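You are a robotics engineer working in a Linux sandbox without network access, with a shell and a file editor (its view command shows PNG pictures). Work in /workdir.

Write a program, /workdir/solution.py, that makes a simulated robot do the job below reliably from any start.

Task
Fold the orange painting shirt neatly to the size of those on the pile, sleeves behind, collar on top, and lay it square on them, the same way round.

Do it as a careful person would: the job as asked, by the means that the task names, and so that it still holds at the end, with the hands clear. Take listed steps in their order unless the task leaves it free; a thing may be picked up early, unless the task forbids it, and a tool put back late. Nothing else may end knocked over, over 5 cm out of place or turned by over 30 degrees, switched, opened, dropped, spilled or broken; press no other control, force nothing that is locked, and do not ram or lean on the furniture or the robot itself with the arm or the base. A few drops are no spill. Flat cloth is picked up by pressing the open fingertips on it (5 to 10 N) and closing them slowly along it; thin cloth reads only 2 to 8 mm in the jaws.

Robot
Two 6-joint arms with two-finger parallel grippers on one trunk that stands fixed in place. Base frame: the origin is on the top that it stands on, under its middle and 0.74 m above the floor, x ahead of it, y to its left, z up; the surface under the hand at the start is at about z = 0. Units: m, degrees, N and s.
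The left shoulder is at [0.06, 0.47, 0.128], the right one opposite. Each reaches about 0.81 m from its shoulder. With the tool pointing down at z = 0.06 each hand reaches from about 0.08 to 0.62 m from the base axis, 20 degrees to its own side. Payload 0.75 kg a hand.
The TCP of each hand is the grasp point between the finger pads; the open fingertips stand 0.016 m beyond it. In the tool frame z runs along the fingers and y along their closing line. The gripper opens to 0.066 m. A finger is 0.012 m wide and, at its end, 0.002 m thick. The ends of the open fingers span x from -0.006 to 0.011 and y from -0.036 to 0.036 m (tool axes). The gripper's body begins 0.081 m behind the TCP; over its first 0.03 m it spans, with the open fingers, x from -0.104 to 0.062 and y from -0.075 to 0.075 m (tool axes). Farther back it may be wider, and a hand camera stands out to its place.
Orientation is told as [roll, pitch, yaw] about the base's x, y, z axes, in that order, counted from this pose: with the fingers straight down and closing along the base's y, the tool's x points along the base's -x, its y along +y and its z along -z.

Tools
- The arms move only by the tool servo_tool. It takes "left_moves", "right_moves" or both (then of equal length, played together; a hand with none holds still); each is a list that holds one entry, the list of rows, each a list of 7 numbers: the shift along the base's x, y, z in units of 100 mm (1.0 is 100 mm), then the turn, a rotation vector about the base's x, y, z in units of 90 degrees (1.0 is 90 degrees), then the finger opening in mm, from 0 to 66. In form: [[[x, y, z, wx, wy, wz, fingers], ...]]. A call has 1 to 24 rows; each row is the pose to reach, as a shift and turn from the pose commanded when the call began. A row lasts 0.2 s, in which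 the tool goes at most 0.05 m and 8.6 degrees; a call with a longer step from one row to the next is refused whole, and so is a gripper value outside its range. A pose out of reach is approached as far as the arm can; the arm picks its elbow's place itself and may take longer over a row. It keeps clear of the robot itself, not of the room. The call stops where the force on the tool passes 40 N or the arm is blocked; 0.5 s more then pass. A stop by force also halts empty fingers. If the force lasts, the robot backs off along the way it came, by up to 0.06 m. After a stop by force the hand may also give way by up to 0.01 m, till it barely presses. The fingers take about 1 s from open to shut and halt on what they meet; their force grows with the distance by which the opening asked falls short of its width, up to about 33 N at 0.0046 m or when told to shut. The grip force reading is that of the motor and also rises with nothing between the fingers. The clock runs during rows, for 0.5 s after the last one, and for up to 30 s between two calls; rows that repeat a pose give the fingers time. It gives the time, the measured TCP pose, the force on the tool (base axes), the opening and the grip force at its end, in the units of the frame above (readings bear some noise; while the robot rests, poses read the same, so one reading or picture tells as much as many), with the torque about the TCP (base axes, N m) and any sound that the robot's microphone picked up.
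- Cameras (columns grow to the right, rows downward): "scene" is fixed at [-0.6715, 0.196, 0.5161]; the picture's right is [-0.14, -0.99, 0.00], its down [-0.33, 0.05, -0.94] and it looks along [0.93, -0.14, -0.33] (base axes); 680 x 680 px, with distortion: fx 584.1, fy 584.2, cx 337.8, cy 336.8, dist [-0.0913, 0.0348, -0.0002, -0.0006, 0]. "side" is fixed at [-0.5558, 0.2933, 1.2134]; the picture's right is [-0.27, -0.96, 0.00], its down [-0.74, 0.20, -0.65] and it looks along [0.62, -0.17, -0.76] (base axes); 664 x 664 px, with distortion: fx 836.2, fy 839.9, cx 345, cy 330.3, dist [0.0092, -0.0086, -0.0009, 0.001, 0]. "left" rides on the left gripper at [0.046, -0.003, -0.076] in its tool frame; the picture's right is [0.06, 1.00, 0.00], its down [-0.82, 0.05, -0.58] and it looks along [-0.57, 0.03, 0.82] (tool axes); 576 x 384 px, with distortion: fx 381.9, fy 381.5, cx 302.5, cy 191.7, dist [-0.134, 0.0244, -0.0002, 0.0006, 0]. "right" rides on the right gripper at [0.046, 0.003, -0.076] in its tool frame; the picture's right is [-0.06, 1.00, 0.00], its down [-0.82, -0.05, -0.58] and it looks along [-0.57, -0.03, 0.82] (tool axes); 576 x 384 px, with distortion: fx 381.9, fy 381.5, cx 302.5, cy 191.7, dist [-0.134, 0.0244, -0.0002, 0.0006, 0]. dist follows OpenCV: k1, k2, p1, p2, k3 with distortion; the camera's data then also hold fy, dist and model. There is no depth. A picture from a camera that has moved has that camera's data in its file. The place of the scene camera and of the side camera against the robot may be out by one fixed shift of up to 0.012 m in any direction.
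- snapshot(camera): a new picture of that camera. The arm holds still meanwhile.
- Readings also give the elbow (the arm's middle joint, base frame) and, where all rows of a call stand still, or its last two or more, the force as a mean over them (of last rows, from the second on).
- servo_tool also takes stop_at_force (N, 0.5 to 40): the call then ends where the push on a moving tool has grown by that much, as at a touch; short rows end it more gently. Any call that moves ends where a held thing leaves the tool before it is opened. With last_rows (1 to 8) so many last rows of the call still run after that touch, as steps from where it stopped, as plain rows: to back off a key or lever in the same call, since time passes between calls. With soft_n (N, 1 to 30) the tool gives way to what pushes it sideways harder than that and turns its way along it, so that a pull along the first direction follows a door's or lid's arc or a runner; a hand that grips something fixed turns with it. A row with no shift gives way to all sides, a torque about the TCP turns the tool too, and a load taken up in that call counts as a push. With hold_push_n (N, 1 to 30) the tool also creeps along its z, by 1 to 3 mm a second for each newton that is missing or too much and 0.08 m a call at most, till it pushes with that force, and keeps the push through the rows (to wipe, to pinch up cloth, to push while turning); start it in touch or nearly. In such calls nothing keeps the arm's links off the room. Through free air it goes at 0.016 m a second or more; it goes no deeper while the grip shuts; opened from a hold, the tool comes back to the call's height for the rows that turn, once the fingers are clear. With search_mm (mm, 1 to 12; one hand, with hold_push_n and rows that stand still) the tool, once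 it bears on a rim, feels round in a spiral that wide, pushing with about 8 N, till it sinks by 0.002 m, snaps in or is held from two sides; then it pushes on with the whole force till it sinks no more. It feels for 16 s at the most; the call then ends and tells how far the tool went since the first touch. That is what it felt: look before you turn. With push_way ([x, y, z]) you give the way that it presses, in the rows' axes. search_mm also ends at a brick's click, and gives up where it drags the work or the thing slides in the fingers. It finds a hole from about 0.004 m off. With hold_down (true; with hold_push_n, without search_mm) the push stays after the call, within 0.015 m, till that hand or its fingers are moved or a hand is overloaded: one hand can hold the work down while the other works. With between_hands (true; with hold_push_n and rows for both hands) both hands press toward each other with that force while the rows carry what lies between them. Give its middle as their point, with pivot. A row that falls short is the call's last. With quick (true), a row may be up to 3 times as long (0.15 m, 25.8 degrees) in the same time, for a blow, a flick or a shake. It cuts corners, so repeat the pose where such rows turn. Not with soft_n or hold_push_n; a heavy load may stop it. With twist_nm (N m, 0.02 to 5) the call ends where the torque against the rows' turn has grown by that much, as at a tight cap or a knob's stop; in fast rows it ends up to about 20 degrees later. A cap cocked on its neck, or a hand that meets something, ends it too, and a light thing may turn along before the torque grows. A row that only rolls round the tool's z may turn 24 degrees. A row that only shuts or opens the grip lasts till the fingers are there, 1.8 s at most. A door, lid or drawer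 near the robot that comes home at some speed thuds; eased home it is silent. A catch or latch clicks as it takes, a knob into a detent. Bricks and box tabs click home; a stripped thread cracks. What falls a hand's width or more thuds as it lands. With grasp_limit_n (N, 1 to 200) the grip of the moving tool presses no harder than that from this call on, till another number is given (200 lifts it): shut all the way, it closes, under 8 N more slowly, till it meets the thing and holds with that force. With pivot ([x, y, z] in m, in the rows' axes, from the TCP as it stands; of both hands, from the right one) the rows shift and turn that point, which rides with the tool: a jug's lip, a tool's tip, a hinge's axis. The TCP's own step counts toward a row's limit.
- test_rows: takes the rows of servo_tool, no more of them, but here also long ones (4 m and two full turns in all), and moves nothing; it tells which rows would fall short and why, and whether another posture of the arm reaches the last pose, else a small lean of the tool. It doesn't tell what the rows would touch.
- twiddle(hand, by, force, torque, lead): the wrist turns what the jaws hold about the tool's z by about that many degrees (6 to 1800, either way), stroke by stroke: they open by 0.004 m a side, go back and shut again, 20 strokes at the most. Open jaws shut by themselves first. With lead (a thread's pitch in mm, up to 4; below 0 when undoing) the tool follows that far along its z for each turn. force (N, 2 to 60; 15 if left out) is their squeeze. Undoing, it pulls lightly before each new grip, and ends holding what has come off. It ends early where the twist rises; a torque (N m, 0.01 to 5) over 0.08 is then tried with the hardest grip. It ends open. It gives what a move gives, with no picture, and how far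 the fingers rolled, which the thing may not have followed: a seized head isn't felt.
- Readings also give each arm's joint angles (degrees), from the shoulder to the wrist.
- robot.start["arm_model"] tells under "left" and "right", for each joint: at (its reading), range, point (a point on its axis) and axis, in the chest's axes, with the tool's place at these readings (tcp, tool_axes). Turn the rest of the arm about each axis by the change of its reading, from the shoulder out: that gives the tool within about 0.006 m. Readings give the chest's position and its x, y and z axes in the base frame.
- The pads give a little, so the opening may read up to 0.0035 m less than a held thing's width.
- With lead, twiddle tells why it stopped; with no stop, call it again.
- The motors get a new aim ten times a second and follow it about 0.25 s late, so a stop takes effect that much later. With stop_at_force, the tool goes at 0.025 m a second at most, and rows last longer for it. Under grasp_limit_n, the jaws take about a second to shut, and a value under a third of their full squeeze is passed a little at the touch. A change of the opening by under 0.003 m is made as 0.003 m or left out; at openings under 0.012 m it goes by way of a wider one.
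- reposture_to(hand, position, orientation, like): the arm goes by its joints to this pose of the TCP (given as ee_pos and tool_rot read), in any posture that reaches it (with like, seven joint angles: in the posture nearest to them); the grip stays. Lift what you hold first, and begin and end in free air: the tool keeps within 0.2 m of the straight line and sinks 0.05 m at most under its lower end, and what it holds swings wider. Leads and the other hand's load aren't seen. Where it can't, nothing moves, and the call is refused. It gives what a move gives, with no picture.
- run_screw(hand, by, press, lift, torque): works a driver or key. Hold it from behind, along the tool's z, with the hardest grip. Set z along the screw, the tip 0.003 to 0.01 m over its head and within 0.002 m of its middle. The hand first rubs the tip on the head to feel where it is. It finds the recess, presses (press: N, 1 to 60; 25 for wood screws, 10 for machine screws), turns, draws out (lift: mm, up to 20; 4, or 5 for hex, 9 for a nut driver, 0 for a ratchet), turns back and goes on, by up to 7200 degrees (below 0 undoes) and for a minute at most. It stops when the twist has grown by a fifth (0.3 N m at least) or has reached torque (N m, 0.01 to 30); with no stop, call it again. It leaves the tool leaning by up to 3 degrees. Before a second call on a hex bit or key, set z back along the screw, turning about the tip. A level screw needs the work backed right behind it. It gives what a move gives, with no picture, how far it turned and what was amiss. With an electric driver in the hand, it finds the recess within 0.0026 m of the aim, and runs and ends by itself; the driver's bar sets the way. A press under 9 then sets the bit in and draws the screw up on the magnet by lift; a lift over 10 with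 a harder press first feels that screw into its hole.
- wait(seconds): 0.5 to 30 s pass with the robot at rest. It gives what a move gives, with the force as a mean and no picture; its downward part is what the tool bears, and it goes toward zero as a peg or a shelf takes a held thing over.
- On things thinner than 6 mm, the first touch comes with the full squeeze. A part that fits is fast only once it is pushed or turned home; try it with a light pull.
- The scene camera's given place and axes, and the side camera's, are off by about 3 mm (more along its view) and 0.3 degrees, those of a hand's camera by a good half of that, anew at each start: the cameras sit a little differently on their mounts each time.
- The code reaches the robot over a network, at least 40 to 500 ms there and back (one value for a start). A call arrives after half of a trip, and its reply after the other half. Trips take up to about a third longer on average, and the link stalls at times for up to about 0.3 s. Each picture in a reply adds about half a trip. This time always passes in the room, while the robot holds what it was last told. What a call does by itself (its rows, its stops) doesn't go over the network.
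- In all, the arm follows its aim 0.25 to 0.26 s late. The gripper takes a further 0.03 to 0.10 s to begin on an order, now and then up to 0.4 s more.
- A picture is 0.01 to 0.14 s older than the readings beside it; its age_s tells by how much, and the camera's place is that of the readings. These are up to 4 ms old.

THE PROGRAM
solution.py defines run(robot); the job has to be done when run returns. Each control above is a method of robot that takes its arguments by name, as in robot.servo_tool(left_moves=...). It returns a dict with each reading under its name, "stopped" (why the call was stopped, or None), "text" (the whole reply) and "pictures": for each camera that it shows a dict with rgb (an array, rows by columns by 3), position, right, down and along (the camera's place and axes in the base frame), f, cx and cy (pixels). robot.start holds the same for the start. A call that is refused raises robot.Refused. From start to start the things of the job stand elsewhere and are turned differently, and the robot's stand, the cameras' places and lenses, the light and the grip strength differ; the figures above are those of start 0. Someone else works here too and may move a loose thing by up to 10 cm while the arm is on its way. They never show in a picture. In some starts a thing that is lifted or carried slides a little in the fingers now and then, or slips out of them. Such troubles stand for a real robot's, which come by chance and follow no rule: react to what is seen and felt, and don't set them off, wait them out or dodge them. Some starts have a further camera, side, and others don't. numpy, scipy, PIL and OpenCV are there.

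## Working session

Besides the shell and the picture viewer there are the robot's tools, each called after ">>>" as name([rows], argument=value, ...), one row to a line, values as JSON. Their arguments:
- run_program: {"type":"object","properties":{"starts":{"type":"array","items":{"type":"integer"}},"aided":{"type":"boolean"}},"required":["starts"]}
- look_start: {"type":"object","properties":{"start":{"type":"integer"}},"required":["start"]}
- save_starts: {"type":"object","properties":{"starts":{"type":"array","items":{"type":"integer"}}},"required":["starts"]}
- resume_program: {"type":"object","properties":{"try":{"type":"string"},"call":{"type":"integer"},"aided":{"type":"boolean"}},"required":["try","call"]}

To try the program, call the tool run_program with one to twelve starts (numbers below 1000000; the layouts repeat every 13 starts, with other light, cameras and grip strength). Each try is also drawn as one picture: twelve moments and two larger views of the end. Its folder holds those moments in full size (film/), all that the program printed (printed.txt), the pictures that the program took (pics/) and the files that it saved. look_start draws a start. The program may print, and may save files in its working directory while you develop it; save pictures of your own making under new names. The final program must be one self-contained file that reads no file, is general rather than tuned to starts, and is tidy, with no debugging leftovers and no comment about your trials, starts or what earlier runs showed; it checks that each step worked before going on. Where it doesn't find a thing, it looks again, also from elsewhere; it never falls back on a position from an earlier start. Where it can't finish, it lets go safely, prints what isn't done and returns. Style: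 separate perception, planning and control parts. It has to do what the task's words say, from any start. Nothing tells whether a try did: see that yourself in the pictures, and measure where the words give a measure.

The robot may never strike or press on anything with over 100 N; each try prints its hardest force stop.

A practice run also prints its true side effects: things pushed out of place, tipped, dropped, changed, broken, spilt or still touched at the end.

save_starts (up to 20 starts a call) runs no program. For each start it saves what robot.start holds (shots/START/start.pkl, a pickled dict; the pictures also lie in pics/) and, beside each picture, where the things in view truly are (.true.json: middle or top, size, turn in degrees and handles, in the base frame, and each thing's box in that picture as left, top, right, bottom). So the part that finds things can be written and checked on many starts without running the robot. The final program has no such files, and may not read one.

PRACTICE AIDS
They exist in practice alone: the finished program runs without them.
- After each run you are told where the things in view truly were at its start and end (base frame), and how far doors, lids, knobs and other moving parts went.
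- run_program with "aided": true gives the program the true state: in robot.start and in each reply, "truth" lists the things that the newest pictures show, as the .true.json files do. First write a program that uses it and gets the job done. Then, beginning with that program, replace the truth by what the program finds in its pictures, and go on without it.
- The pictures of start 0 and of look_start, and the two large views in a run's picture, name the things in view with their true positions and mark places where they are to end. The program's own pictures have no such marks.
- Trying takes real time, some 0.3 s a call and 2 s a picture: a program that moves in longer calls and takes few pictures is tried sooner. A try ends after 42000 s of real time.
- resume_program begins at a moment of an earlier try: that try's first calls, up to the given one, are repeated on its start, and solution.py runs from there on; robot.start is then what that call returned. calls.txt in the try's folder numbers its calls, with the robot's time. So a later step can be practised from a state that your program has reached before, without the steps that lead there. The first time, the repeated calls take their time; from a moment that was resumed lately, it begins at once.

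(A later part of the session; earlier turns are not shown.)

```bash
cd /workdir && cat src/14_shirt.py src/20_reach.py
```

```text
# ======================================================================================
# Perception: the shirt
# ======================================================================================

# The flat pattern: along from the middle of the hem toward the collar, and across.
HEM_CORNER, ARMPIT, CUFF_LOW, CUFF_TOP, COLLAR_TIP, NAPE = np.array(
    [[0, 0.155], [0.256, 0.157], [0.244, 0.197], [0.33, 0.251], [0.44, 0.052], [0.427, 0]])
HALF_PATTERN = np.array([HEM_CORNER, ARMPIT, CUFF_LOW, CUFF_TOP, [0.395, 0.136], [0.428, 0.064], COLLAR_TIP,
                         [0.429, 0.035]])
PATTERN = np.vstack([HALF_PATTERN, NAPE, HALF_PATTERN[::-1] * [1, -1]])
PATTERN_RIM = around(PATTERN, 0.02)
PATTERN_DEPTH = depth_inside(polygon_mask(PATTERN)) - CELL / 2
# The rounded edge of a fold lies this far inside the line about which the cloth is mirrored.
FOLD_LOSS = 0.006


class Sight:
    """The shirt's silhouette on a level plane, each cell from the camera that sees it best."""

    def __init__(self, bench, height):
        self.bench, self.height = bench, height
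        self.views = []
        self.rgb = np.zeros(MAP_SHAPE + (3,), np.uint8)
        self.quality = np.zeros(MAP_SHAPE)
        self.ground = (bench.on_table(MAP_XY) > 0.004) & (bench.clearance(MAP_XY) > 0.004)
        self.cloth = self.petals = self.unknown = self.leeway = self.rim = None

    def add(self, view):
        points = at_height(MAP_XY, self.height)
        rgb = view.sample(points)
        robot = morph(~(is_orange(rgb) | is_blue(rgb)) & (rgb.max(-1) < 88), cv2.MORPH_OPEN, 3)
        clear = (view.sample(points, clear_of_fingers(view)) == 255) & ~morph(robot, cv2.MORPH_DILATE, 3)
        quality = (clear & ~self.bench.pile.shadow(view, self.height)) * unit(view.position - points)[..., 2]
        better = (quality > np.maximum(self.quality, 0.5)) & self.ground
        self.rgb[better], self.quality[better] = rgb[better], quality[better]
        self.views.append(view)
        self.trace_cloth()

    def trace_cloth(self):
        blue = is_blue(self.rgb)
        parts = blobs(morph(morph(is_orange(self.rgb) | blue, cv2.MORPH_CLOSE, 2), cv2.MORPH_OPEN, 1), 150)
        parts = [part for part in parts if blue[part].mean() < 0.5]
        if parts:
            self.cloth = ndimage.binary_fill_holes(parts[0])
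            self.petals = morph(blue, cv2.MORPH_OPEN, 2) & polygon_mask(hull(outline(self.cloth)))
            self.unknown = ((self.quality == 0) | (depth_inside(self.petals) > -0.042)) & ~self.cloth
            may_hide = depth_inside(self.cloth) > np.where(self.bench.on_table(MAP_XY) > 0.004, -0.025, -0.1)
            self.leeway = depth_inside(self.cloth | (self.unknown & may_hide))
            rim = outline(self.cloth)[::3]
            known = read_map(depth_inside(self.unknown), rim) < -0.006
            self.rim = rim[known] if known.sum() > 10 else rim

    def gaps(self):
        """The cells that have still to be looked at."""
        wanted = (self.quality < 0.8) & self.ground & (self.bench.clearance(MAP_XY) > 0.02)
        if self.cloth is not None:
            wanted &= (depth_inside(self.cloth) > -0.012) & ((depth_inside(self.cloth) < 0.02) | (self.quality == 0))
        return morph(wanted, cv2.MORPH_OPEN, 2)

    def shows_print(self):
        return self.petals.sum() > 120

    def corners(self):
        """The points of the silhouette that stick out, and how sharply (0 at a straight edge, 0.5 at a square one)."""
        rim, window = outline(self.cloth), disc(14).astype(np.float32)
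        sharpness = 1 - 2 * read_map(cv2.filter2D(self.cloth.astype(np.float32), -1, window / window.sum()), rim)
        sharpness = ndimage.gaussian_filter1d(sharpness, 1.5, mode="wrap")
        peaks = (sharpness == ndimage.maximum_filter1d(sharpness, 21, mode="wrap")) & (sharpness > 0.08)
        peaks[np.argmax(sharpness)] = True
        return rim[peaks], sharpness[peaks]

    def grip_at(self, corner):
        """Where to pinch a corner: a frame just inside it that heads out of the cloth."""
        middle = MAP_XY[self.cloth & (norm(MAP_XY - corner) < 0.03)].mean(0)
        return Frame(middle, bearing(corner - middle))

    def corner_near(self, expected, outward):
        """The point of the silhouette that stands for a corner expected there."""
        rim = outline(self.cloth)
        return rim[np.argmax((rim - expected) @ outward - 0.5 * norm(rim - expected))]


class Lie:
    """How the shirt lies: the pattern's frame, its stretch and shear, and the lines (frames that head out of
    the cloth) about which parts of it are folded over."""

    def __init__(self, frame, folds=(), strain=(0, 0, 0)):
        self.frame, self.folds, self.strain = frame, list(folds), np.asarray(strain, float)
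        self.warp = np.array([[1 + strain[0], 0], [strain[2], 1 + strain[1]]])

    def place(self, pattern_points):
        """Where points of the pattern would lie without the folds."""
        return self.frame.to_table(np.asarray(pattern_points) @ self.warp)

    def in_pattern(self, xy):
        return self.frame.to_local(xy) @ np.linalg.inv(self.warp)

    def flat_depth(self, xy):
        return read_map(PATTERN_DEPTH, self.in_pattern(xy))

    def depth(self, xy):
        """How far points lie inside the silhouette that the shirt has if it lies so."""
        depth = np.max([self.flat_depth(xy)] + [self.flat_depth(fold.mirror(xy)) for fold in self.folds], 0)
        for fold in self.folds:
            depth = np.minimum(depth, -fold.beyond(xy) - FOLD_LOSS)
        return depth

    def lack(self, sight, pattern_points=PATTERN_RIM):
        """How far points of the pattern fall outside the cloth that is seen."""
        xy = self.place(pattern_points)
        for fold in self.folds:
            beyond = fold.beyond(xy)
            xy = xy - (beyond + np.maximum(np.abs(beyond), FOLD_LOSS))[..., None] * fold.ahead
        return np.maximum(-read_map(sight.leeway, xy), 0)

    def misfit(self, sight, stride=1):
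        """The mean distance between the two silhouettes."""
        return sum(np.minimum(np.abs(misses), 0.03).mean(-1)
                   for misses in (self.depth(sight.rim[::2 * stride]), self.lack(sight, PATTERN_RIM[::stride])))

    def refined(self, sight):
        """The lie near this one that fits the silhouette best."""
        def varied(change):
            folds = [Frame(fold.to_table([shift, 0]), fold.angle + 4 * swing)
                     for fold, (shift, swing) in zip(self.folds, change[6:].reshape(-1, 2))]
            return Lie(Frame(self.frame.origin + change[:2], self.frame.angle + 4 * change[2]), folds, 4 * change[3:6])

        def residuals(change):
            lie = varied(change)
            misses = np.r_[lie.depth(sight.rim), lie.lack(sight)]
            return np.r_[misses / np.hypot(1, misses / 0.005) ** 0.7, [0.8, 0.8, 0.3] * lie.strain, 0.2 * change]

        start = np.r_[0, 0, 0, self.strain / 4, np.zeros(2 * len(self.folds))]
        return varied(least_squares(residuals, start, x_scale=0.01, max_nfev=30).x)


def recognise(sight):
    """The lie, flat or folded once along a long straight edge, that explains the silhouette best.

    Its frame is that of the part with the middle of the shirt.
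    """
    edge_ends = cv2.approxPolyDP(np.float32(hull(outline(sight.cloth))), 0.008, True)[:, 0]
    edges = np.roll(edge_ends, -1, 0) - edge_ends
    choices = [[]]
    for i in np.argsort(-norm(edges))[:4]:
        outward = -across(unit(edges[i]))
        choices.append([Frame(edge_ends[i] + edges[i] / 2 + FOLD_LOSS * outward, bearing(outward))])
    corners, sharpness = sight.corners()
    corners = corners[np.argsort(-sharpness)[:7]]
    marks = np.array([mark * [1, sign] for mark in (HEM_CORNER, CUFF_TOP, COLLAR_TIP) for sign in (1, -1)])
    corner, mark, angle = [index.ravel() for index in np.indices((len(corners), len(marks), 72))]
    angles = np.radians(5 * angle)
    origins = Frame(corners[corner], angles).to_table(-marks[mark])
    lies = []
    for folds in choices:
        misfits = Lie(Frame(origins[:, None], angles[:, None]), folds).misfit(sight, 2)
        for _ in range(3):
            best = np.argmin(misfits)
            lies.append(Lie(Frame(origins[best], angles[best]), folds).refined(sight))
            misfits[np.abs(wrap(angles - angles[best])) < 0.4] = np.inf
    lie = min(lies, key=lambda lie: lie.misfit(sight) + 0.001 * len(lie.folds))
    for fold in lie.folds:
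        if fold.beyond(lie.place([0.23, 0])) > 0:
            frame = Frame(fold.mirror(lie.frame.origin), 2 * fold.angle + np.pi - lie.frame.angle)
            return Lie(frame, [fold], lie.strain * [1, 1, -1])
    return lie


def is_flat(sight, lie):
    """Whether the unfolded parts of the shirt lie as the pattern does, but for their outermost corners."""
    core = PATTERN_RIM[np.abs(PATTERN_RIM[:, 1]) < 0.11]
    return (lie.misfit(sight) < 0.008 and lie.lack(sight, core).max() < 0.018 and lie.lack(sight).max() < 0.045
            and abs(lie.strain[2]) < 0.1)


def lifting_corners(sight, lie):
    """The silhouette's corners, those first that are best to lift the shirt by: its collar, or what sticks out."""
    corners, sharpness = sight.corners()
    merit = norm(corners - MAP_XY[sight.cloth].mean(0)) + 0.1 * sharpness
    if lie.misfit(sight) < 0.008:
        tips = lie.place(COLLAR_TIP * [[1, 1], [1, -1]])
        merit += norm(corners[:, None] - np.vstack([tips] + [fold.mirror(tips) for fold in lie.folds])).min(1) < 0.025
    return corners[np.argsort(-merit)]


# ======================================================================================
# Planning: postures and paths of the arms
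# ======================================================================================

PARKED = np.radians([25, -42, 100, 0, 105, 0])
YAWS = np.radians(np.arange(-180, 180, 10))
LEANS = np.radians(np.arange(-110, 111, 5))
TIP = np.array([0.002, 0.0, FINGERTIP])


class Room:
    """What the arms must keep clear of: the mast, their own bases, the table and the walls."""

    def __init__(self, wall_behind=-0.2, wall_ahead=0.56):
        self.wall_ahead, self.wall_behind = wall_ahead, wall_behind

    def gap(self, hand, q):
        balls = arm_balls(hand, q)
        x, y, z = np.moveaxis(balls, -1, 0)
        mast = np.hypot(x + 0.3 * np.clip(z - 0.08, 0, 0.5) - 0.07 * (z > 0.58), y)
        mast = mast - np.interp(z - BALL_RADII, [0.04, 0.1, 0.52, 0.6], [MAST_FOOT, 0.022, 0.022, 0.07])
        base = np.hypot(x - SHOULDER[hand][0], y - SHOULDER[hand][1])
        base = np.where(z < 0.2, base - np.where(z < 0.04, ARM_FOOT, 0.07), 1)
        table = np.where(np.arange(len(BALL_RADII)) < 2, 1, z - 0.015)
        walls = np.minimum(self.wall_ahead - x, x - self.wall_behind) - 0.01
        return (np.minimum(np.minimum(mast, base), np.minimum(table, walls)) - BALL_RADII).min(-1)


def camera_postures(view, places, along, room):
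    """Postures that put the hand's camera at such places, looking along such ways; with its places and axes."""
    right = unit(np.cross(along, [1.0, 0, 0]))
    spins = turn(2, np.radians(np.arange(0, 360, 20)))
    cameras = (np.stack([right, np.cross(along, right), along], -1)[:, None] @ spins).reshape(-1, 3, 3)
    places = np.repeat(places, len(spins), 0)
    axes = cameras @ view.mount[1].T
    q, possible = joints_for(view.hand, places - axes @ view.mount[0], axes)
    possible &= (np.abs(q[:, 3]) < np.radians(60)) & (q[:, 4] > np.radians(25))
    possible[possible] = room.gap(view.hand, q[possible]) > 0.025
    return q[possible], places[possible], cameras[possible]


def calibration_postures(view, flower, room, seed):
    """Postures on the hand's own side that look at the print from all round, in the order of the wrist's roll."""
    side = SIDE[view.hand]
    places = lattice([0.1, -0.1, 0.22], [0.45, 0.45, 0.57], 0.05).reshape(-1, 3) * [1, side, 1]
    q, places, _ = camera_postures(view, places, unit(flower - places), room)
    own_side = (side * arm_balls(view.hand, q)[..., 1] - BALL_RADII).min(-1) > 0.03
    steepness = np.where(own_side & (q[:, 0] < np.radians(100)), unit(places - flower)[:, 2], 0)
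    q = q[steepness > min(0.55, 0.8 * steepness.max())]
    scaled = q * [2, 2, 1.5, 1.5, 1.5, 0.7]
    chosen = [np.random.default_rng(seed).integers(len(q))]
    while len(chosen) < 8:
        chosen.append(np.argmax(norm(scaled[:, None] - scaled[chosen]).min(1)))
    return sorted(q[chosen], key=lambda posture: posture[5])


class Lookouts:
    """The postures from which a hand's camera looks down on the table while the other arm is parked."""

    def __init__(self, view, room):
        self.view, self.clear = copy.copy(view), clear_of_fingers(view)
        spots = lattice([0.04, -0.07], [0.46, 0.42], 0.07).reshape(-1, 2) * [1, SIDE[view.hand]]
        places = np.vstack([at_height(spots, height) for height in (0.44, 0.56)])
        ways = unit(at_height(np.vstack([[0, 0], 0.35 * heading(np.arange(6) * np.pi / 3)]), -1))
        q, places, axes = camera_postures(
            view, np.repeat(places, len(ways), 0), np.tile(ways, (len(places), 1)), room)
        pair = {view.hand: q, OTHER[view.hand]: PARKED}
        free = gap_between_arms(pair["left"], pair["right"]) > 0.08
        self.q, self.view.position, self.view.axes = q[free], places[free, None], axes[free]

    def best(self, points, now, used):
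        """The posture that sees most of the points most steeply and is unlike those used, with its worth."""
        columns, rows = np.moveaxis(self.view.project(points).astype(int), -1, 0)
        seen = self.clear[rows.clip(0, self.clear.shape[0] - 1), columns.clip(0, self.clear.shape[1] - 1)] > 0
        steepness = unit(self.view.position - points)[..., 2]
        worth = (seen * np.where(steepness > 0.81, steepness, 0.3 * steepness)).mean(1)
        worth -= 0.01 * np.abs(self.q - now).max(1)
        for posture in used:
            worth -= np.abs(self.q - posture).max(1) < 0.3
        return worth.max(), self.q[np.argmax(worth)]


def joint_ramp(start, end):
    """Rows, by hand, that go straight in the joints at the pace of free moves."""
    count = 1
    for hand in HANDS:
        tcp, axes = tool_pose(hand, np.linspace(start[hand], end[hand], 13))
        count = max(count, 12 * norm(np.diff(tcp, axis=0)).max() / 0.085,
                    12 * norm(turn_between(axes[:-1], axes[1:])).max() / np.radians(21))
    return {hand: np.linspace(start[hand], end[hand], int(np.ceil(count)) + 1)[1:] for hand in HANDS}


def free_route(start, goal, room, fixed=()):
    """Rows from one pair of postures to another that keep clear of everything; fixed hands stay put."""
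    def margins(postures):
        gaps = [gap_between_arms(postures["left"], postures["right"]) - 0.03]
        for hand, q in postures.items():
            gaps += [room.gap(hand, q) - 0.015, arm_balls(hand, q)[..., 2] - BALL_RADII - 0.09]
        return np.array([np.min(gap) for gap in gaps])

    def drawn_back(hand, share, amount):
        q = start[hand] + share * (goal[hand] - start[hand])
        swing = 0.5 * (np.minimum(q[0], PARKED[0]) - q[0])
        return q if hand in fixed else q + amount * np.r_[swing, (PARKED - q)[1:5], 0]

    start, goal = ({hand: postures[hand] for hand in HANDS} for postures in (start, goal))
    allowed = np.minimum(np.minimum(margins(start), margins(goal)) - 0.004, 0)
    detours = [[]]
    for shares in ((0.5,), (0.15, 0.85), (0, 1)):
        for amounts in sorted(itertools.product((0, 0.3, 0.6, 1), repeat=2), key=sum)[1:]:
            detours.append([{hand: drawn_back(hand, share, amount) for hand, amount in zip(HANDS, amounts)}
                            for share in shares])
    best, least = None, 0.012
    for detour in detours:
        stations = [start] + detour + [goal]
        ramps = [joint_ramp(a, b) for a, b in zip(stations, stations[1:])]
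        rows = {hand: np.concatenate([ramp[hand] for ramp in ramps]) for hand in HANDS}
        lack = (allowed - margins(rows)).max()
        if lack <= 0:
            return rows
        if lack < least:
            best, least = rows, lack
    if best is None:
        raise Trouble("no free way for the arms")
    return best


class Stroke:
    """A path of one hand's fingertips, from rows of x, y, z, yaw, lean and firmness. The tool should be held
    as tool_axes(yaw, lean) tells; the firmness is how much the yaw matters there."""

    def __init__(self, rows):
        self.points = rows[:, :3]
        self.yaw, self.lean, self.firmness = rows[:, 3:].T

    def axes(self, index, yaw_offset, lean_offset):
        return tool_axes(self.yaw[index] + yaw_offset, self.lean[index] * np.cos(yaw_offset) + lean_offset)


def tcp_at(tips, axes):
    """Where the TCP is when the lower edge of the fingertips is at these points."""
    return tips - axes @ TIP + 0.007 * np.abs(axes[..., 2:, 0]) * UP


def posture_costs(hand, stroke, room, other):
    """For each point of a stroke and each way to hold the tool: how awkward that is (inf if impossible).

    other is the other arm's track of joint angles, or its stroke if that is yet to be planned, or None.
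    """
    axes = stroke.axes(np.arange(len(stroke.points))[:, None, None], YAWS[:, None], LEANS)
    q, possible = joints_for(hand, tcp_at(stroke.points[:, None, None], axes), axes)
    cost = (8 * stroke.firmness[:, None] * wrap(YAWS, np.pi) ** 2)[..., None] + 0.5 * LEANS ** 2
    possible &= cost < 12
    gap = room.gap(hand, q[possible])
    index = np.nonzero(possible)[0]
    crowding = 0
    if isinstance(other, Stroke):
        way = (other.points - stroke.points)[index, None]
        beyond = ((arm_balls(hand, q[possible]) - stroke.points[index, None] - way / 2) * unit(way)).sum(-1)
        crowding = 40 * np.clip((beyond + BALL_RADII).max(-1) + 0.01, 0, 1)
    elif other is not None:
        pair = {hand: q[possible], OTHER[hand]: other[index]}
        gap = np.minimum(gap, gap_between_arms(pair["left"], pair["right"]) - 0.015)
    slack = np.minimum(q[possible] - JOINT_MIN, JOINT_MAX - q[possible]).min(-1)
    extra = np.full(cost.shape, np.inf)
    tight = crowding + 60 * np.clip(0.02 - gap, 0, 1) + 6 * np.clip(0.12 - slack, 0, 1) + 0.02 * q[possible, 5] ** 2
    extra[possible] = np.where(gap > 0, tight, np.inf)
    return cost + extra, q


def plan_stroke(hand, stroke, room, other=None, start_q=None):
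    """Joint angles along a stroke, with the tool turned and leaned as little as the reach allows, and the cost."""
    costs, q = posture_costs(hand, stroke, room, other)
    total = costs[0]
    if start_q is not None:
        apart = np.where(np.isfinite(total), np.abs(q[0] - start_q).max(-1), np.inf)
        total = np.where(apart <= apart.min(), total, np.inf)
    moves = list(itertools.product(range(-1, 2), range(-3, 4)))
    origins = []
    for cost, before, after in zip(costs[1:], q[..., 3::2], q[1:, ..., 3::2]):
        padded = np.pad(np.dstack([total, before]), ((0, 0), (3, 3), (0, 0)), constant_values=np.inf)
        options = np.array([np.roll(padded, move, (0, 1))[:, 3:-3] for move in moves])
        rolls = np.abs(options[..., 1:] - after).max(-1)
        options = np.where(rolls < 0.8, options[..., 0] + (np.square(moves) @ [0.12, 0.08])[:, None, None], np.inf)
        origins.append(options.argmin(0))
        total = options.min(0) + cost
    if not np.isfinite(total.min()):
        raise Trouble(f"the {hand} hand cannot follow the path")
    states = [np.array(np.unravel_index(total.argmin(), total.shape))]
    for origin in origins[::-1]:
        states.append(states[-1] - moves[origin[states[-1][0] % len(YAWS), states[-1][1]]])
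    states = np.array(states[::-1])
    coarse = q[np.arange(len(states)), states[:, 0] % len(YAWS), states[:, 1]]
    eased = ndimage.gaussian_filter1d(states.astype(float), 1.0, axis=0, mode="nearest")
    offsets = [YAWS[0], LEANS[0]] + eased * [YAWS[1] - YAWS[0], LEANS[1] - LEANS[0]]
    axes = stroke.axes(np.arange(len(states)), *offsets.T)
    fine, possible = joints_for(hand, tcp_at(stroke.points, axes), axes)
    possible &= np.abs(fine - coarse).max(-1) < 0.5
    return np.where(possible[:, None], fine, coarse), total.min() / len(states)


def plan_strokes(strokes, room, now=None):
    """Joint angles for strokes of equal length that are played together, and the cost.

    now holds the postures of hands that go on from where they are, or that stay there.
    """
    now = now or {}
    count = len(next(iter(strokes.values())).points)
    tracks = {hand: np.tile(q, (count, 1)) for hand, q in now.items() if hand not in strokes}
    farthest_first = sorted(strokes, key=lambda hand: -norm(strokes[hand].points - SHOULDER[hand]).max())
    total = 0
    for hand in farthest_first:
        other = tracks.get(OTHER[hand], strokes.get(OTHER[hand]))
        tracks[hand], cost = plan_stroke(hand, strokes[hand], room, other, now.get(hand))
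        total += cost
    return {hand: tracks[hand] for hand in strokes}, total


def waypoint(points, yaw, firmness, lean=0.0):
    """The rows of all hands' strokes at one moment."""
    return np.column_stack([points, *np.broadcast_arrays(yaw, lean, firmness, points[:, 0])[:3]])


def trace(waypoints):
    """Rows (moment by hand by column) that lead through the waypoints, all hands in step."""
    rows = [np.array(waypoints[:1])]
    for a, b in zip(waypoints, waypoints[1:]):
        count = max(norm((b - a)[:, :3]).max() / 0.041, np.abs(b - a)[:, 3:5].max() / np.radians(14), 1)
        rows.append(np.linspace(a, b, int(np.ceil(count)) + 1)[1:])
    return np.concatenate(rows)
```

```bash
cd /workdir && cat src/25_moves.py src/30_control.py
```

```text
# ======================================================================================
# Planning: what to do with the cloth
# ======================================================================================

HOVER, LOW = 0.075, 0.012
LONGEST_HANG = 0.51
BITE = 0.026
LAY_SWEEP = 0.06
LAY_SLANT = 0.0
IRONING = 0.03


class Move:
    """Joint tracks that come down on the first waypoint, pinch there, let go at the last and draw back."""

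    def __init__(self, room, hands, waypoints, opening, outcome, parting=0.03, wipe=(0, 0)):
        def displaced(rows, shift, rise):
            return rows + np.r_[shift, rise, 0, 0, 0]

        first, last = waypoints[0], waypoints[-1]
        approach = trace([displaced(first, (0, 0), HOVER), first])
        carry = trace([first, displaced(first, (0, 0), 0.012), *waypoints[1:]])[1:]
        wiping = [displaced(last, wipe, 0.003)] if norm(wipe) else []
        rows = np.concatenate([approach, carry, trace([last, *wiping, displaced(last, wipe, HOVER)])[1:]])
        self.pinch, self.release, self.count = len(approach) - 1, len(approach) + len(carry) - 1, len(rows)
        self.opening, self.parting, self.outcome = 1000 * opening, 1000 * parting, outcome
        self.tracks, self.cost = plan_strokes({hand: Stroke(rows[:, i]) for i, hand in enumerate(hands)}, room,
                                              {hand: PARKED for hand in HANDS if hand not in hands})


def first_possible(plan, options, most):
    """The plan for the first of the options that the arms can follow, or None."""
    for option in itertools.islice(options, most):
        try:
            return plan(*option)
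        except Trouble:
            continue
    return None


def awkwardness(hand, tips):
    """Roughly how far (m) places of the fingertips lie outside the hand's easy reach."""
    offset, height = tips[..., :2] - SHOULDER[hand][:2], tips[..., 2]
    radius = norm(offset)
    past_middle = np.clip(0.1 - SIDE[hand] * tips[..., 1], 0, 0.1) / 0.1
    return (np.maximum(np.hypot(radius, height - 0.08) - 0.66, 0) + np.maximum(0.21 + 0.2 * height - radius, 0)
            + past_middle * np.maximum(0.1 - 0.1 * height - 0.1 * SIDE[hand] * tips[..., 1] - tips[..., 0], 0))


def best_spots(bench, angles, body, marks, visits):
    """Frames on the table, the best first, in which a body of cloth lies free, its marks can be pinched and the
    hands reach the places that they visit; all these are given in the frame."""
    origins = lattice([0.0, -0.14], [0.54, 0.5], 0.02).reshape(-1, 2) * [1, bench.side]
    origins, angles = np.repeat(origins, len(angles), 0), np.tile(angles, len(origins))
    frames = Frame(origins[:, None], angles[:, None])
    inside = [point for point in lattice(body.min(0) + 0.03, body.max(0), 0.06).reshape(-1, 2)
              if cv2.pointPolygonTest(np.float32(body), point, False) > 0]
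    body, marks = frames.to_table(np.vstack([around(body, 0.05), inside])), frames.to_table(marks)
    intrusion = np.maximum(0.012 - bench.clearance(body), 0)
    cost = 4 * np.maximum(0.01 - bench.on_table(body), 0).mean(1)
    cost += 3 * intrusion.max(1) + 20 * intrusion[:, -len(inside):].max(1)
    cost += (2 * np.maximum(0.025 - bench.on_table(marks), 0) + np.maximum(0.045 - bench.clearance(marks), 0)).sum(1)
    for hand, places in visits.items():
        tips = at_height(frames.to_table(places[:, :2]), places[:, 2])
        cost += awkwardness(hand, tips).sum(1) + 0.1 * ((norm(tips - SHOULDER[hand]) - 0.45) ** 2).mean(1)
    while True:
        best = np.argmin(cost)
        yield Frame(origins[best], angles[best])
        cost[norm(origins - origins[best]) + 0.2 * np.abs(angles - angles[best]) < 0.05] = np.inf


def laying_path(ends, depths, way, sweep, floor=0.0):
    """Places (moment by hand) that lay hanging cloth down along a way, so that the hands end at these points.

    depths tells how much cloth hangs under each hand; its lower end is first swept along so that it trails.
    """
    depths = np.asarray(depths, float)
    stages = [(-0.03, sweep), (0.02, 0.8 * sweep), (0.09, 0), (depths.min() - LOW, 0), (depths.max() - LOW, 0)]
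    places = [at_height(ends - way * (np.maximum(depths - laid, 0) + lag + 0.008)[:, None],
                        floor + np.maximum(depths - laid, LOW)) for laid, lag in dict.fromkeys(stages)]
    places[0][:, :2] = places[1][:, :2] - 0.02 * way
    return np.array(places + [at_height(ends, floor + LOW)])


def lift_and_lay(starts, yaw, twist, laying, firmness):
    """Waypoints that lift cloth from the starts, turn it by the twist on the way and follow the laying path."""
    tops = laying[0]
    middle, arms = starts.mean(0), (starts - starts.mean(0))[:, :2]
    waypoints = [waypoint(starts, yaw, 3)]
    for travel, rise in ((0.05, 0.3), (0.35, 0.7), (0.7, 0.95)):
        tilt = rise * (tops[:, 2] - tops[:, 2].mean())
        spread = np.sqrt(np.maximum(norm(arms) ** 2 - tilt ** 2, 0))[:, None] * heading(bearing(arms) + travel * twist)
        centre = middle + np.array([travel, travel, rise]) * (tops.mean(0) - middle)
        waypoints.append(waypoint(centre + at_height(spread, tilt), yaw + travel * twist, firmness))
    return waypoints + [waypoint(places, yaw + twist, firmness) for places in laying]


def plan_drawing_out(bench, room, sight, corners):
    """One hand lifts the shirt by one of these corners and lays it down at full length."""
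    body = box([-LONGEST_HANG, -0.07], [0, 0.07])
    laying = laying_path(np.zeros((1, 2)), [LONGEST_HANG], np.array([1.0, 0]), 0.02)
    tail = np.array([[-0.38, 0, 0], [-0.48, 0, 0]])
    angles = bench.side * np.radians(np.arange(70, 111, 10))
    spot = next(best_spots(bench, angles, body, np.array([[0, 0], [-0.47, 0]]),
                           {bench.folder: laying[[0, 2, -1], 0], bench.stacker: tail}))
    laying = at_height(spot.to_table(laying[..., :2]), laying[..., 2])

    def plan(corner):
        grip = sight.grip_at(corner)
        waypoints = lift_and_lay(at_height(grip.origin[None], 0), grip.angle, 0, laying, 0)
        waypoints[0][:, 5] = 0.5
        return Move(room, [bench.folder], waypoints, 0.04, spot.to_table(body), parting=0.04)

    return first_possible(plan, zip(corners), 6)


def plan_two_handed_lay(bench, room, starts, ends, body, way, angles, marks, opening):
    """Folder and stacker lift the cloth at the starts and lay it down where there is room. Their ends, the body of
    the cloth, the way of laying it and the marks that are to be pinched next are given in the cloth's frame."""
    hands = [bench.folder, bench.stacker]
    laying = laying_path(ends, ends @ way - (body @ way).min(), way, LAY_SWEEP)
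    visits = {hand: np.vstack([laying[[0, 2, -1], i], at_height(marks[i], 0)]) for i, hand in enumerate(hands)}
    yaw = bearing(starts[0] - starts[1])

    def plan(spot):
        places = at_height(spot.to_table(laying[..., :2]), laying[..., 2])
        before, after = wrap(np.array([yaw, bearing(places[-1, 0] - places[-1, 1])]) - bench.side * np.pi / 2)
        waypoints = lift_and_lay(at_height(starts, 0), yaw, after - before, places, 0.12)
        return Move(room, hands, waypoints, opening, spot.to_table(body))

    return first_possible(plan, zip(best_spots(bench, angles, body, np.vstack(marks), visits)), 3)


def within_reach(bench, grips):
    """Whether the folder can take the first of two points while the stacker takes the second."""
    strain = max(awkwardness(hand, at_height(grip, 0)) for hand, grip in zip((bench.folder, bench.stacker), grips))
    return strain < 0.1 and bench.side * unit(grips[0] - grips[1])[1] > -0.35 and bench.on_table(grips).min() > 0.012


def plan_stretching(bench, room, sight):
    """Both hands lift a drawn-out shirt by its two ends, so that it falls open, and lay it down."""
    corners, sharpness = sight.corners()
    pairs = sorted(itertools.permutations(range(len(corners)), 2),
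                   key=lambda pair: -norm(corners[pair[0]] - corners[pair[1]]) - 0.05 * sharpness[list(pair)].sum())
    options = [np.array([sight.grip_at(corners[i]).origin for i in pair]) for pair in pairs
               if norm(corners[pair[0]] - corners[pair[1]]) > 0.36]

    def plan(grips):
        half = norm(grips[0] - grips[1]) / 2
        ends = np.array([[half, 0], [-half, 0]])
        moves = []
        for sign in (1, -1):
            body = np.vstack([1.1 * ends, [[-0.8 * half, -0.25 * sign], [0.8 * half, -0.25 * sign]]])
            marks = [body[[0, 3]] * 0.85, body[[1, 2]] * 0.85]
            moves.append(plan_two_handed_lay(bench, room, grips, ends, body, np.array([0, sign]),
                                             bench.side * np.radians(np.arange(45, 136, 7.5)), marks, 0.036))
        if not any(moves):
            raise Trouble("no room to lay the shirt")
        return min(filter(None, moves), key=lambda move: move.cost - 20 * min(bench.on_table(move.outcome).min(), 0))

    return first_possible(plan, zip(grips for grips in options if within_reach(bench, grips)), 2)


def side_grips(sight, lie, sign, mirrored=False):
    """Where to pinch the cuff and the hem corner of one side; None if either is missing or covered."""
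    def place(pattern_point):
        xy = lie.place(np.asarray(pattern_point) * [1, sign])
        return lie.folds[0].mirror(xy) if mirrored else xy

    grips = []
    for corner, outward, inset in ((CUFF_TOP, [0, 1], [-0.002, 0]), (HEM_CORNER, [-1, 1], [0.017, 0])):
        expected = place(corner)
        found = sight.corner_near(expected, unit(place(corner + outward) - expected))
        grip = found + place(corner + inset - [0, BITE / 2]) - expected
        if read_map(depth_inside(sight.cloth), grip) < 0.005:
            grip = sight.grip_at(found).origin
        covered = any(lie.flat_depth(grip if mirrored else fold.mirror(grip)) > -0.01 and fold.beyond(grip) < -0.045
                      for fold in lie.folds)
        if covered or norm(found - expected) > 0.05:
            return None
        grips.append(grip)
    return np.array(grips)


def plan_spreading(bench, room, sight, lie):
    """Both hands lift the shirt by one side and lay it flat toward the robot, with its collar away from the pile."""
    options = []
    for sign, mirrored in itertools.product((1, -1), range(len(lie.folds) + 1)):
        grips = side_grips(sight, lie, sign, mirrored)
        if grips is not None and within_reach(bench, grips):
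            turns_over = (sign != bench.side) != bool(mirrored)
            held = lie.frame.to_local(lie.folds[0].mirror(grips) if mirrored else grips) * [1, sign * bench.side]
            options.append((turns_over != sight.shows_print(), grips, held))
    way = heading(bench.side * (np.pi / 2 + LAY_SLANT))
    marks = [np.vstack([CUFF_TOP * [[1, 0.95], [1, -0.95]], NAPE * 0.95]),
             np.vstack([HEM_CORNER * [[1, 0.9], [1, -0.9]], [[-0.01, 0.06], [-0.01, -0.06]]])]
    for _, grips, held in sorted(options, key=lambda option: option[0]):
        move = plan_two_handed_lay(bench, room, grips, held - way * BITE / 2, PATTERN, way,
                                   bench.side * np.radians(np.arange(70, 131, 5)), marks, BITE + 0.004)
        if move:
            return move
    return None


def side_fold(lie, sign, width):
    """The line about which one side is folded in. The strip tapers, so that its hem end hides under the rest."""
    ends = lie.place(np.array([[0, width / 2 - 0.008 + FOLD_LOSS], [0.42, width / 2 + 0.002 + FOLD_LOSS]]) * [1, sign])
    return Frame(ends.mean(0), bearing(ends[1] - ends[0]) + sign * np.pi / 2)


def folding_path(grips, fold, gathered, yaw, landing, lean=0.0):
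    """Waypoints that carry pinched points over a fold line, low enough to leave the rest of the cloth lying."""
    reach = fold.beyond(grips) - gathered
    return [waypoint(at_height(grips - (travel * reach)[:, None] * fold.ahead, rise * reach + lift), yaw, firmness,
                     lean * (1 - travel))
            for travel, rise, lift, firmness in ((0, 0, 0, 3), (0.5, 0.5, 0.014, 1), (1, 0.8, 0.012, 1),
                                                 (1.5, 0.5, 0.004 + landing, 1), (2, 0, landing, 3))]


def plan_side_fold(bench, room, sight, lie, sign, fold):
    grips = side_grips(sight, lie, sign)
    if grips is None:
        raise Trouble("a corner of the shirt is hidden")
    waypoints = folding_path(grips, fold, BITE / 2, fold.angle + np.pi / 2, np.array([0.018, 0.014]))
    outcome = np.where(fold.beyond(lie.place(PATTERN))[:, None] > 0, fold.origin, lie.place(PATTERN))
    return Move(room, [bench.folder, bench.stacker], waypoints, BITE + 0.004, outcome, 0.022, -IRONING * fold.ahead)


# ======================================================================================
# Control: moving the arms, pinching and letting go
# ======================================================================================

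OPEN = 66.0
JOINT_FRICTION = np.radians([0.1, 0.42, 0.42, 0.15, 0.15, 0.1])
# Sag of each joint by the lever of the elbow, of the wrist and of the tool (radians per metre).
JOINT_SAG = np.radians([[0, 0, 0], [1.22, 1.63, 1.5], [0, 1.55, 0.6], [0, 0, 2.4], [0, 0, 1.5], [0, 0, 0]])


def sag(hand, q):
    """How far the soft joints give under the arm's weight."""
    def heights(q):
        elbow, tcp, axes = arm_chain(hand, q)
        tool = TOOL_LENGTH * axes[..., 2, 2]
        return np.stack([elbow[..., 2], tcp[..., 2] - tool, tool], -1)

    levers = (heights(q[..., None, :] + 1e-4 * np.eye(6)) - heights(q)[..., None, :]) / 1e-4
    return -(JOINT_SAG * levers).sum(-1)


class Arms:
    """Both arms, driven by true joint angles: reading errors, sag and friction are made up for here."""

    def __init__(self, robot):
        self.robot = robot
        self.reply = robot.start
        self.room = Room()
        self.errors = {hand: np.zeros(9) for hand in HANDS}
        self.opening = {hand: OPEN for hand in HANDS}
        self.posture, self.order, self.drift = {}, {}, {}
        for hand in HANDS:
            self.catch_up(hand)

    def read_joints(self, hand):
        axes = Rotation.from_euler("xyz", self.reply[f"{hand}_tool_rot"], degrees=True).as_matrix() @ TOOL_DOWN
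        return joints_for(hand, np.array(self.reply[f"{hand}_ee_pos"]), axes)[0]

    def catch_up(self, hand):
        """Take the arm's aim from its readings, as at the start or after a call that was cut short."""
        q = self.read_joints(hand)
        self.posture[hand] = q + self.errors[hand][:6]
        self.order[hand] = tool_pose(hand, q - sag(hand, q))
        self.drift[hand] = np.zeros(6)

    def set_errors(self, errors):
        for hand in HANDS:
            self.posture[hand] = self.posture[hand] + (errors[hand] - self.errors[hand])[:6]
        self.errors = errors

    def tip(self, hand, measured=False):
        """The lower edge of the fingertips, as aimed at or as measured."""
        q = self.read_joints(hand) + self.errors[hand][:6] if measured else self.posture[hand]
        tcp, axes = tool_pose(hand, q)
        return tcp - tcp_at(np.zeros(3), axes)

    def holds(self, hand):
        return self.opening[hand] == 0 and self.reply[f"{hand}_grip_width"] > 0.0007

    def view(self, camera):
        view = View(self.robot.snapshot(camera=camera)["pictures"][camera])
        if camera in HANDS:
            view.ride_on(camera, self.read_joints(camera))
            view.correct(self.errors[camera])
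        return view

    def orders_for(self, hand, track):
        """The poses to ask for so that the arm truly follows the track."""
        aims, before = [], self.posture[hand]
        for q in track:
            self.drift[hand] = np.clip(self.drift[hand] + (q - before) / np.radians(0.6), -1, 1)
            aims.append(q + JOINT_FRICTION * self.drift[hand])
            before = q
        return tool_pose(hand, np.array(aims) - sag(hand, track) - self.errors[hand][:6])

    def play(self, tracks, openings=None, quick=False):
        """Follow tracks of joint angles, a row each; rows that are too long for one step are split."""
        count = len(next(iter(tracks.values())))
        tracks = {hand: np.vstack([self.posture[hand], track]) for hand, track in tracks.items()}
        longest, widest = (0.135, np.radians(23.5)) if quick else (0.0425, np.radians(7.2))
        parts = np.ones(count)
        for hand, track in tracks.items():
            tcp, axes = tool_pose(hand, track)
            parts = np.max([parts, norm(np.diff(tcp, axis=0)) / longest,
                            norm(turn_between(axes[:-1], axes[1:])) / widest], 0)
        times = np.concatenate([i + np.arange(1, n + 1) / n for i, n in enumerate(np.ceil(parts).astype(int))])
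        grips = {hand: np.broadcast_to((openings or {}).get(hand, self.opening[hand]), count) for hand in tracks}
        for chunk in np.array_split(times, np.ceil(len(times) / 24)):
            self.send({hand: np.stack([np.interp(chunk, np.arange(count + 1), joint) for joint in track.T], -1)
                       for hand, track in tracks.items()},
                      {hand: grips[hand][np.ceil(chunk - 1e-9).astype(int) - 1] for hand in tracks}, quick)

    def send(self, tracks, openings, quick):
        moves = {}
        for hand, track in tracks.items():
            tcp, axes = self.orders_for(hand, track)
            origin, origin_axes = self.order[hand]
            steps = norm(np.diff(np.vstack([origin, tcp]), axis=0))
            turns = norm(turn_between(np.concatenate([[origin_axes], axes[:-1]]), axes))
            quick = bool(quick or steps.max() > 0.0498 or turns.max() > np.radians(8.5))
            moves[f"{hand}_moves"] = [np.column_stack(
                [10 * (tcp - origin), turn_between(origin_axes, axes) / (np.pi / 2), openings[hand]]).tolist()]
            self.posture[hand], self.order[hand] = track[-1], (tcp[-1], axes[-1])
            self.opening[hand] = float(openings[hand][-1])
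        self.reply = self.robot.servo_tool(**moves, **({"quick": True} if quick else {}))
        astray = [hand for hand in tracks if norm(self.tip(hand, True) - self.tip(hand)) > 0.035]
        if self.reply["stopped"] or astray:
            for hand in tracks:
                self.catch_up(hand)
            raise Trouble(f"a move was cut short ({self.reply['stopped'] or 'it fell short'})")

    def go(self, postures, openings=None):
        """Move through free air."""
        fixed = [hand for hand in HANDS if self.opening[hand] == 0 and hand not in postures]
        rows = free_route(self.posture, {**self.posture, **postures}, self.room, fixed)
        moving = [hand for hand in HANDS if hand in postures or np.abs(rows[hand] - self.posture[hand]).max() > 1e-6]
        self.play({hand: np.vstack([rows[hand], rows[hand][-1]]) for hand in moving}, openings, quick=True)

    def take_up(self, postures, opening=OPEN):
        """Go to these postures with empty hands; an arm that has none is parked."""
        goal = {hand: np.r_[PARKED[:5], self.posture[hand][5]] for hand in HANDS}
        goal = {hand: q for hand, q in goal.items()
                if np.abs(q - self.posture[hand]).max() > 1e-3 or self.opening[hand] != OPEN}
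        if goal or postures:
            self.go({**goal, **postures}, {hand: opening if hand in postures else OPEN for hand in HANDS})

    def pinch(self, move, deeper):
        """Press the open fingertips on the cloth, shut them and lift them a little."""
        rows = {}
        for hand, track in move.tracks.items():
            tcp, axes = tool_pose(hand, track[move.pinch])
            press = max(0.025 * norm((tcp - SHOULDER[hand])[:2]) ** 2 - 0.002, 0.001) + deeper
            poses = tcp + np.array([0.008, -press, -press - 2e-4, -press, -press - 2e-4, -press - 2e-4])[:, None] * UP
            rows[hand] = np.vstack([track[1:move.pinch], joints_for(hand, poses, axes)[0], track[move.pinch + 1]])
        openings = move.opening * np.r_[np.ones(move.pinch + 2), 0.7, 0.4, 0, 0]
        self.play(rows, dict.fromkeys(rows, openings))

    def carry_out(self, move, deeper=0.0):
        """Pinch the cloth, carry it along the move's tracks, let go and draw back. False if a pinch missed."""
        self.take_up({hand: track[0] for hand, track in move.tracks.items()}, move.opening)
        self.pinch(move, deeper)
        held = all(self.holds(hand) for hand in move.tracks)
        if held:
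            order = np.r_[move.pinch + 2:move.release + 1, move.release, move.release:move.count]
            shut = move.release - move.pinch
        else:
            order, shut = np.r_[move.pinch + 1, move.pinch - 1:-1:-1], 0
        openings = np.where(np.arange(len(order)) < shut, 0, move.parting)
        self.play({hand: track[order] for hand, track in move.tracks.items()}, dict.fromkeys(move.tracks, openings))
        return held

    def lead(self, hand, places):
        """Move one hand's fingertips on from where they are, through these places."""
        stroke = Stroke(trace([waypoint(np.array([place]), 0, 0) for place in [self.tip(hand), *places]])[:, 0])
        tracks, _ = plan_strokes({hand: stroke}, self.room, self.posture)
        self.play({hand: tracks[hand][1:]})

    def open(self, hands, opening):
        self.play({hand: self.posture[hand][None] for hand in hands}, dict.fromkeys(hands, opening))
```

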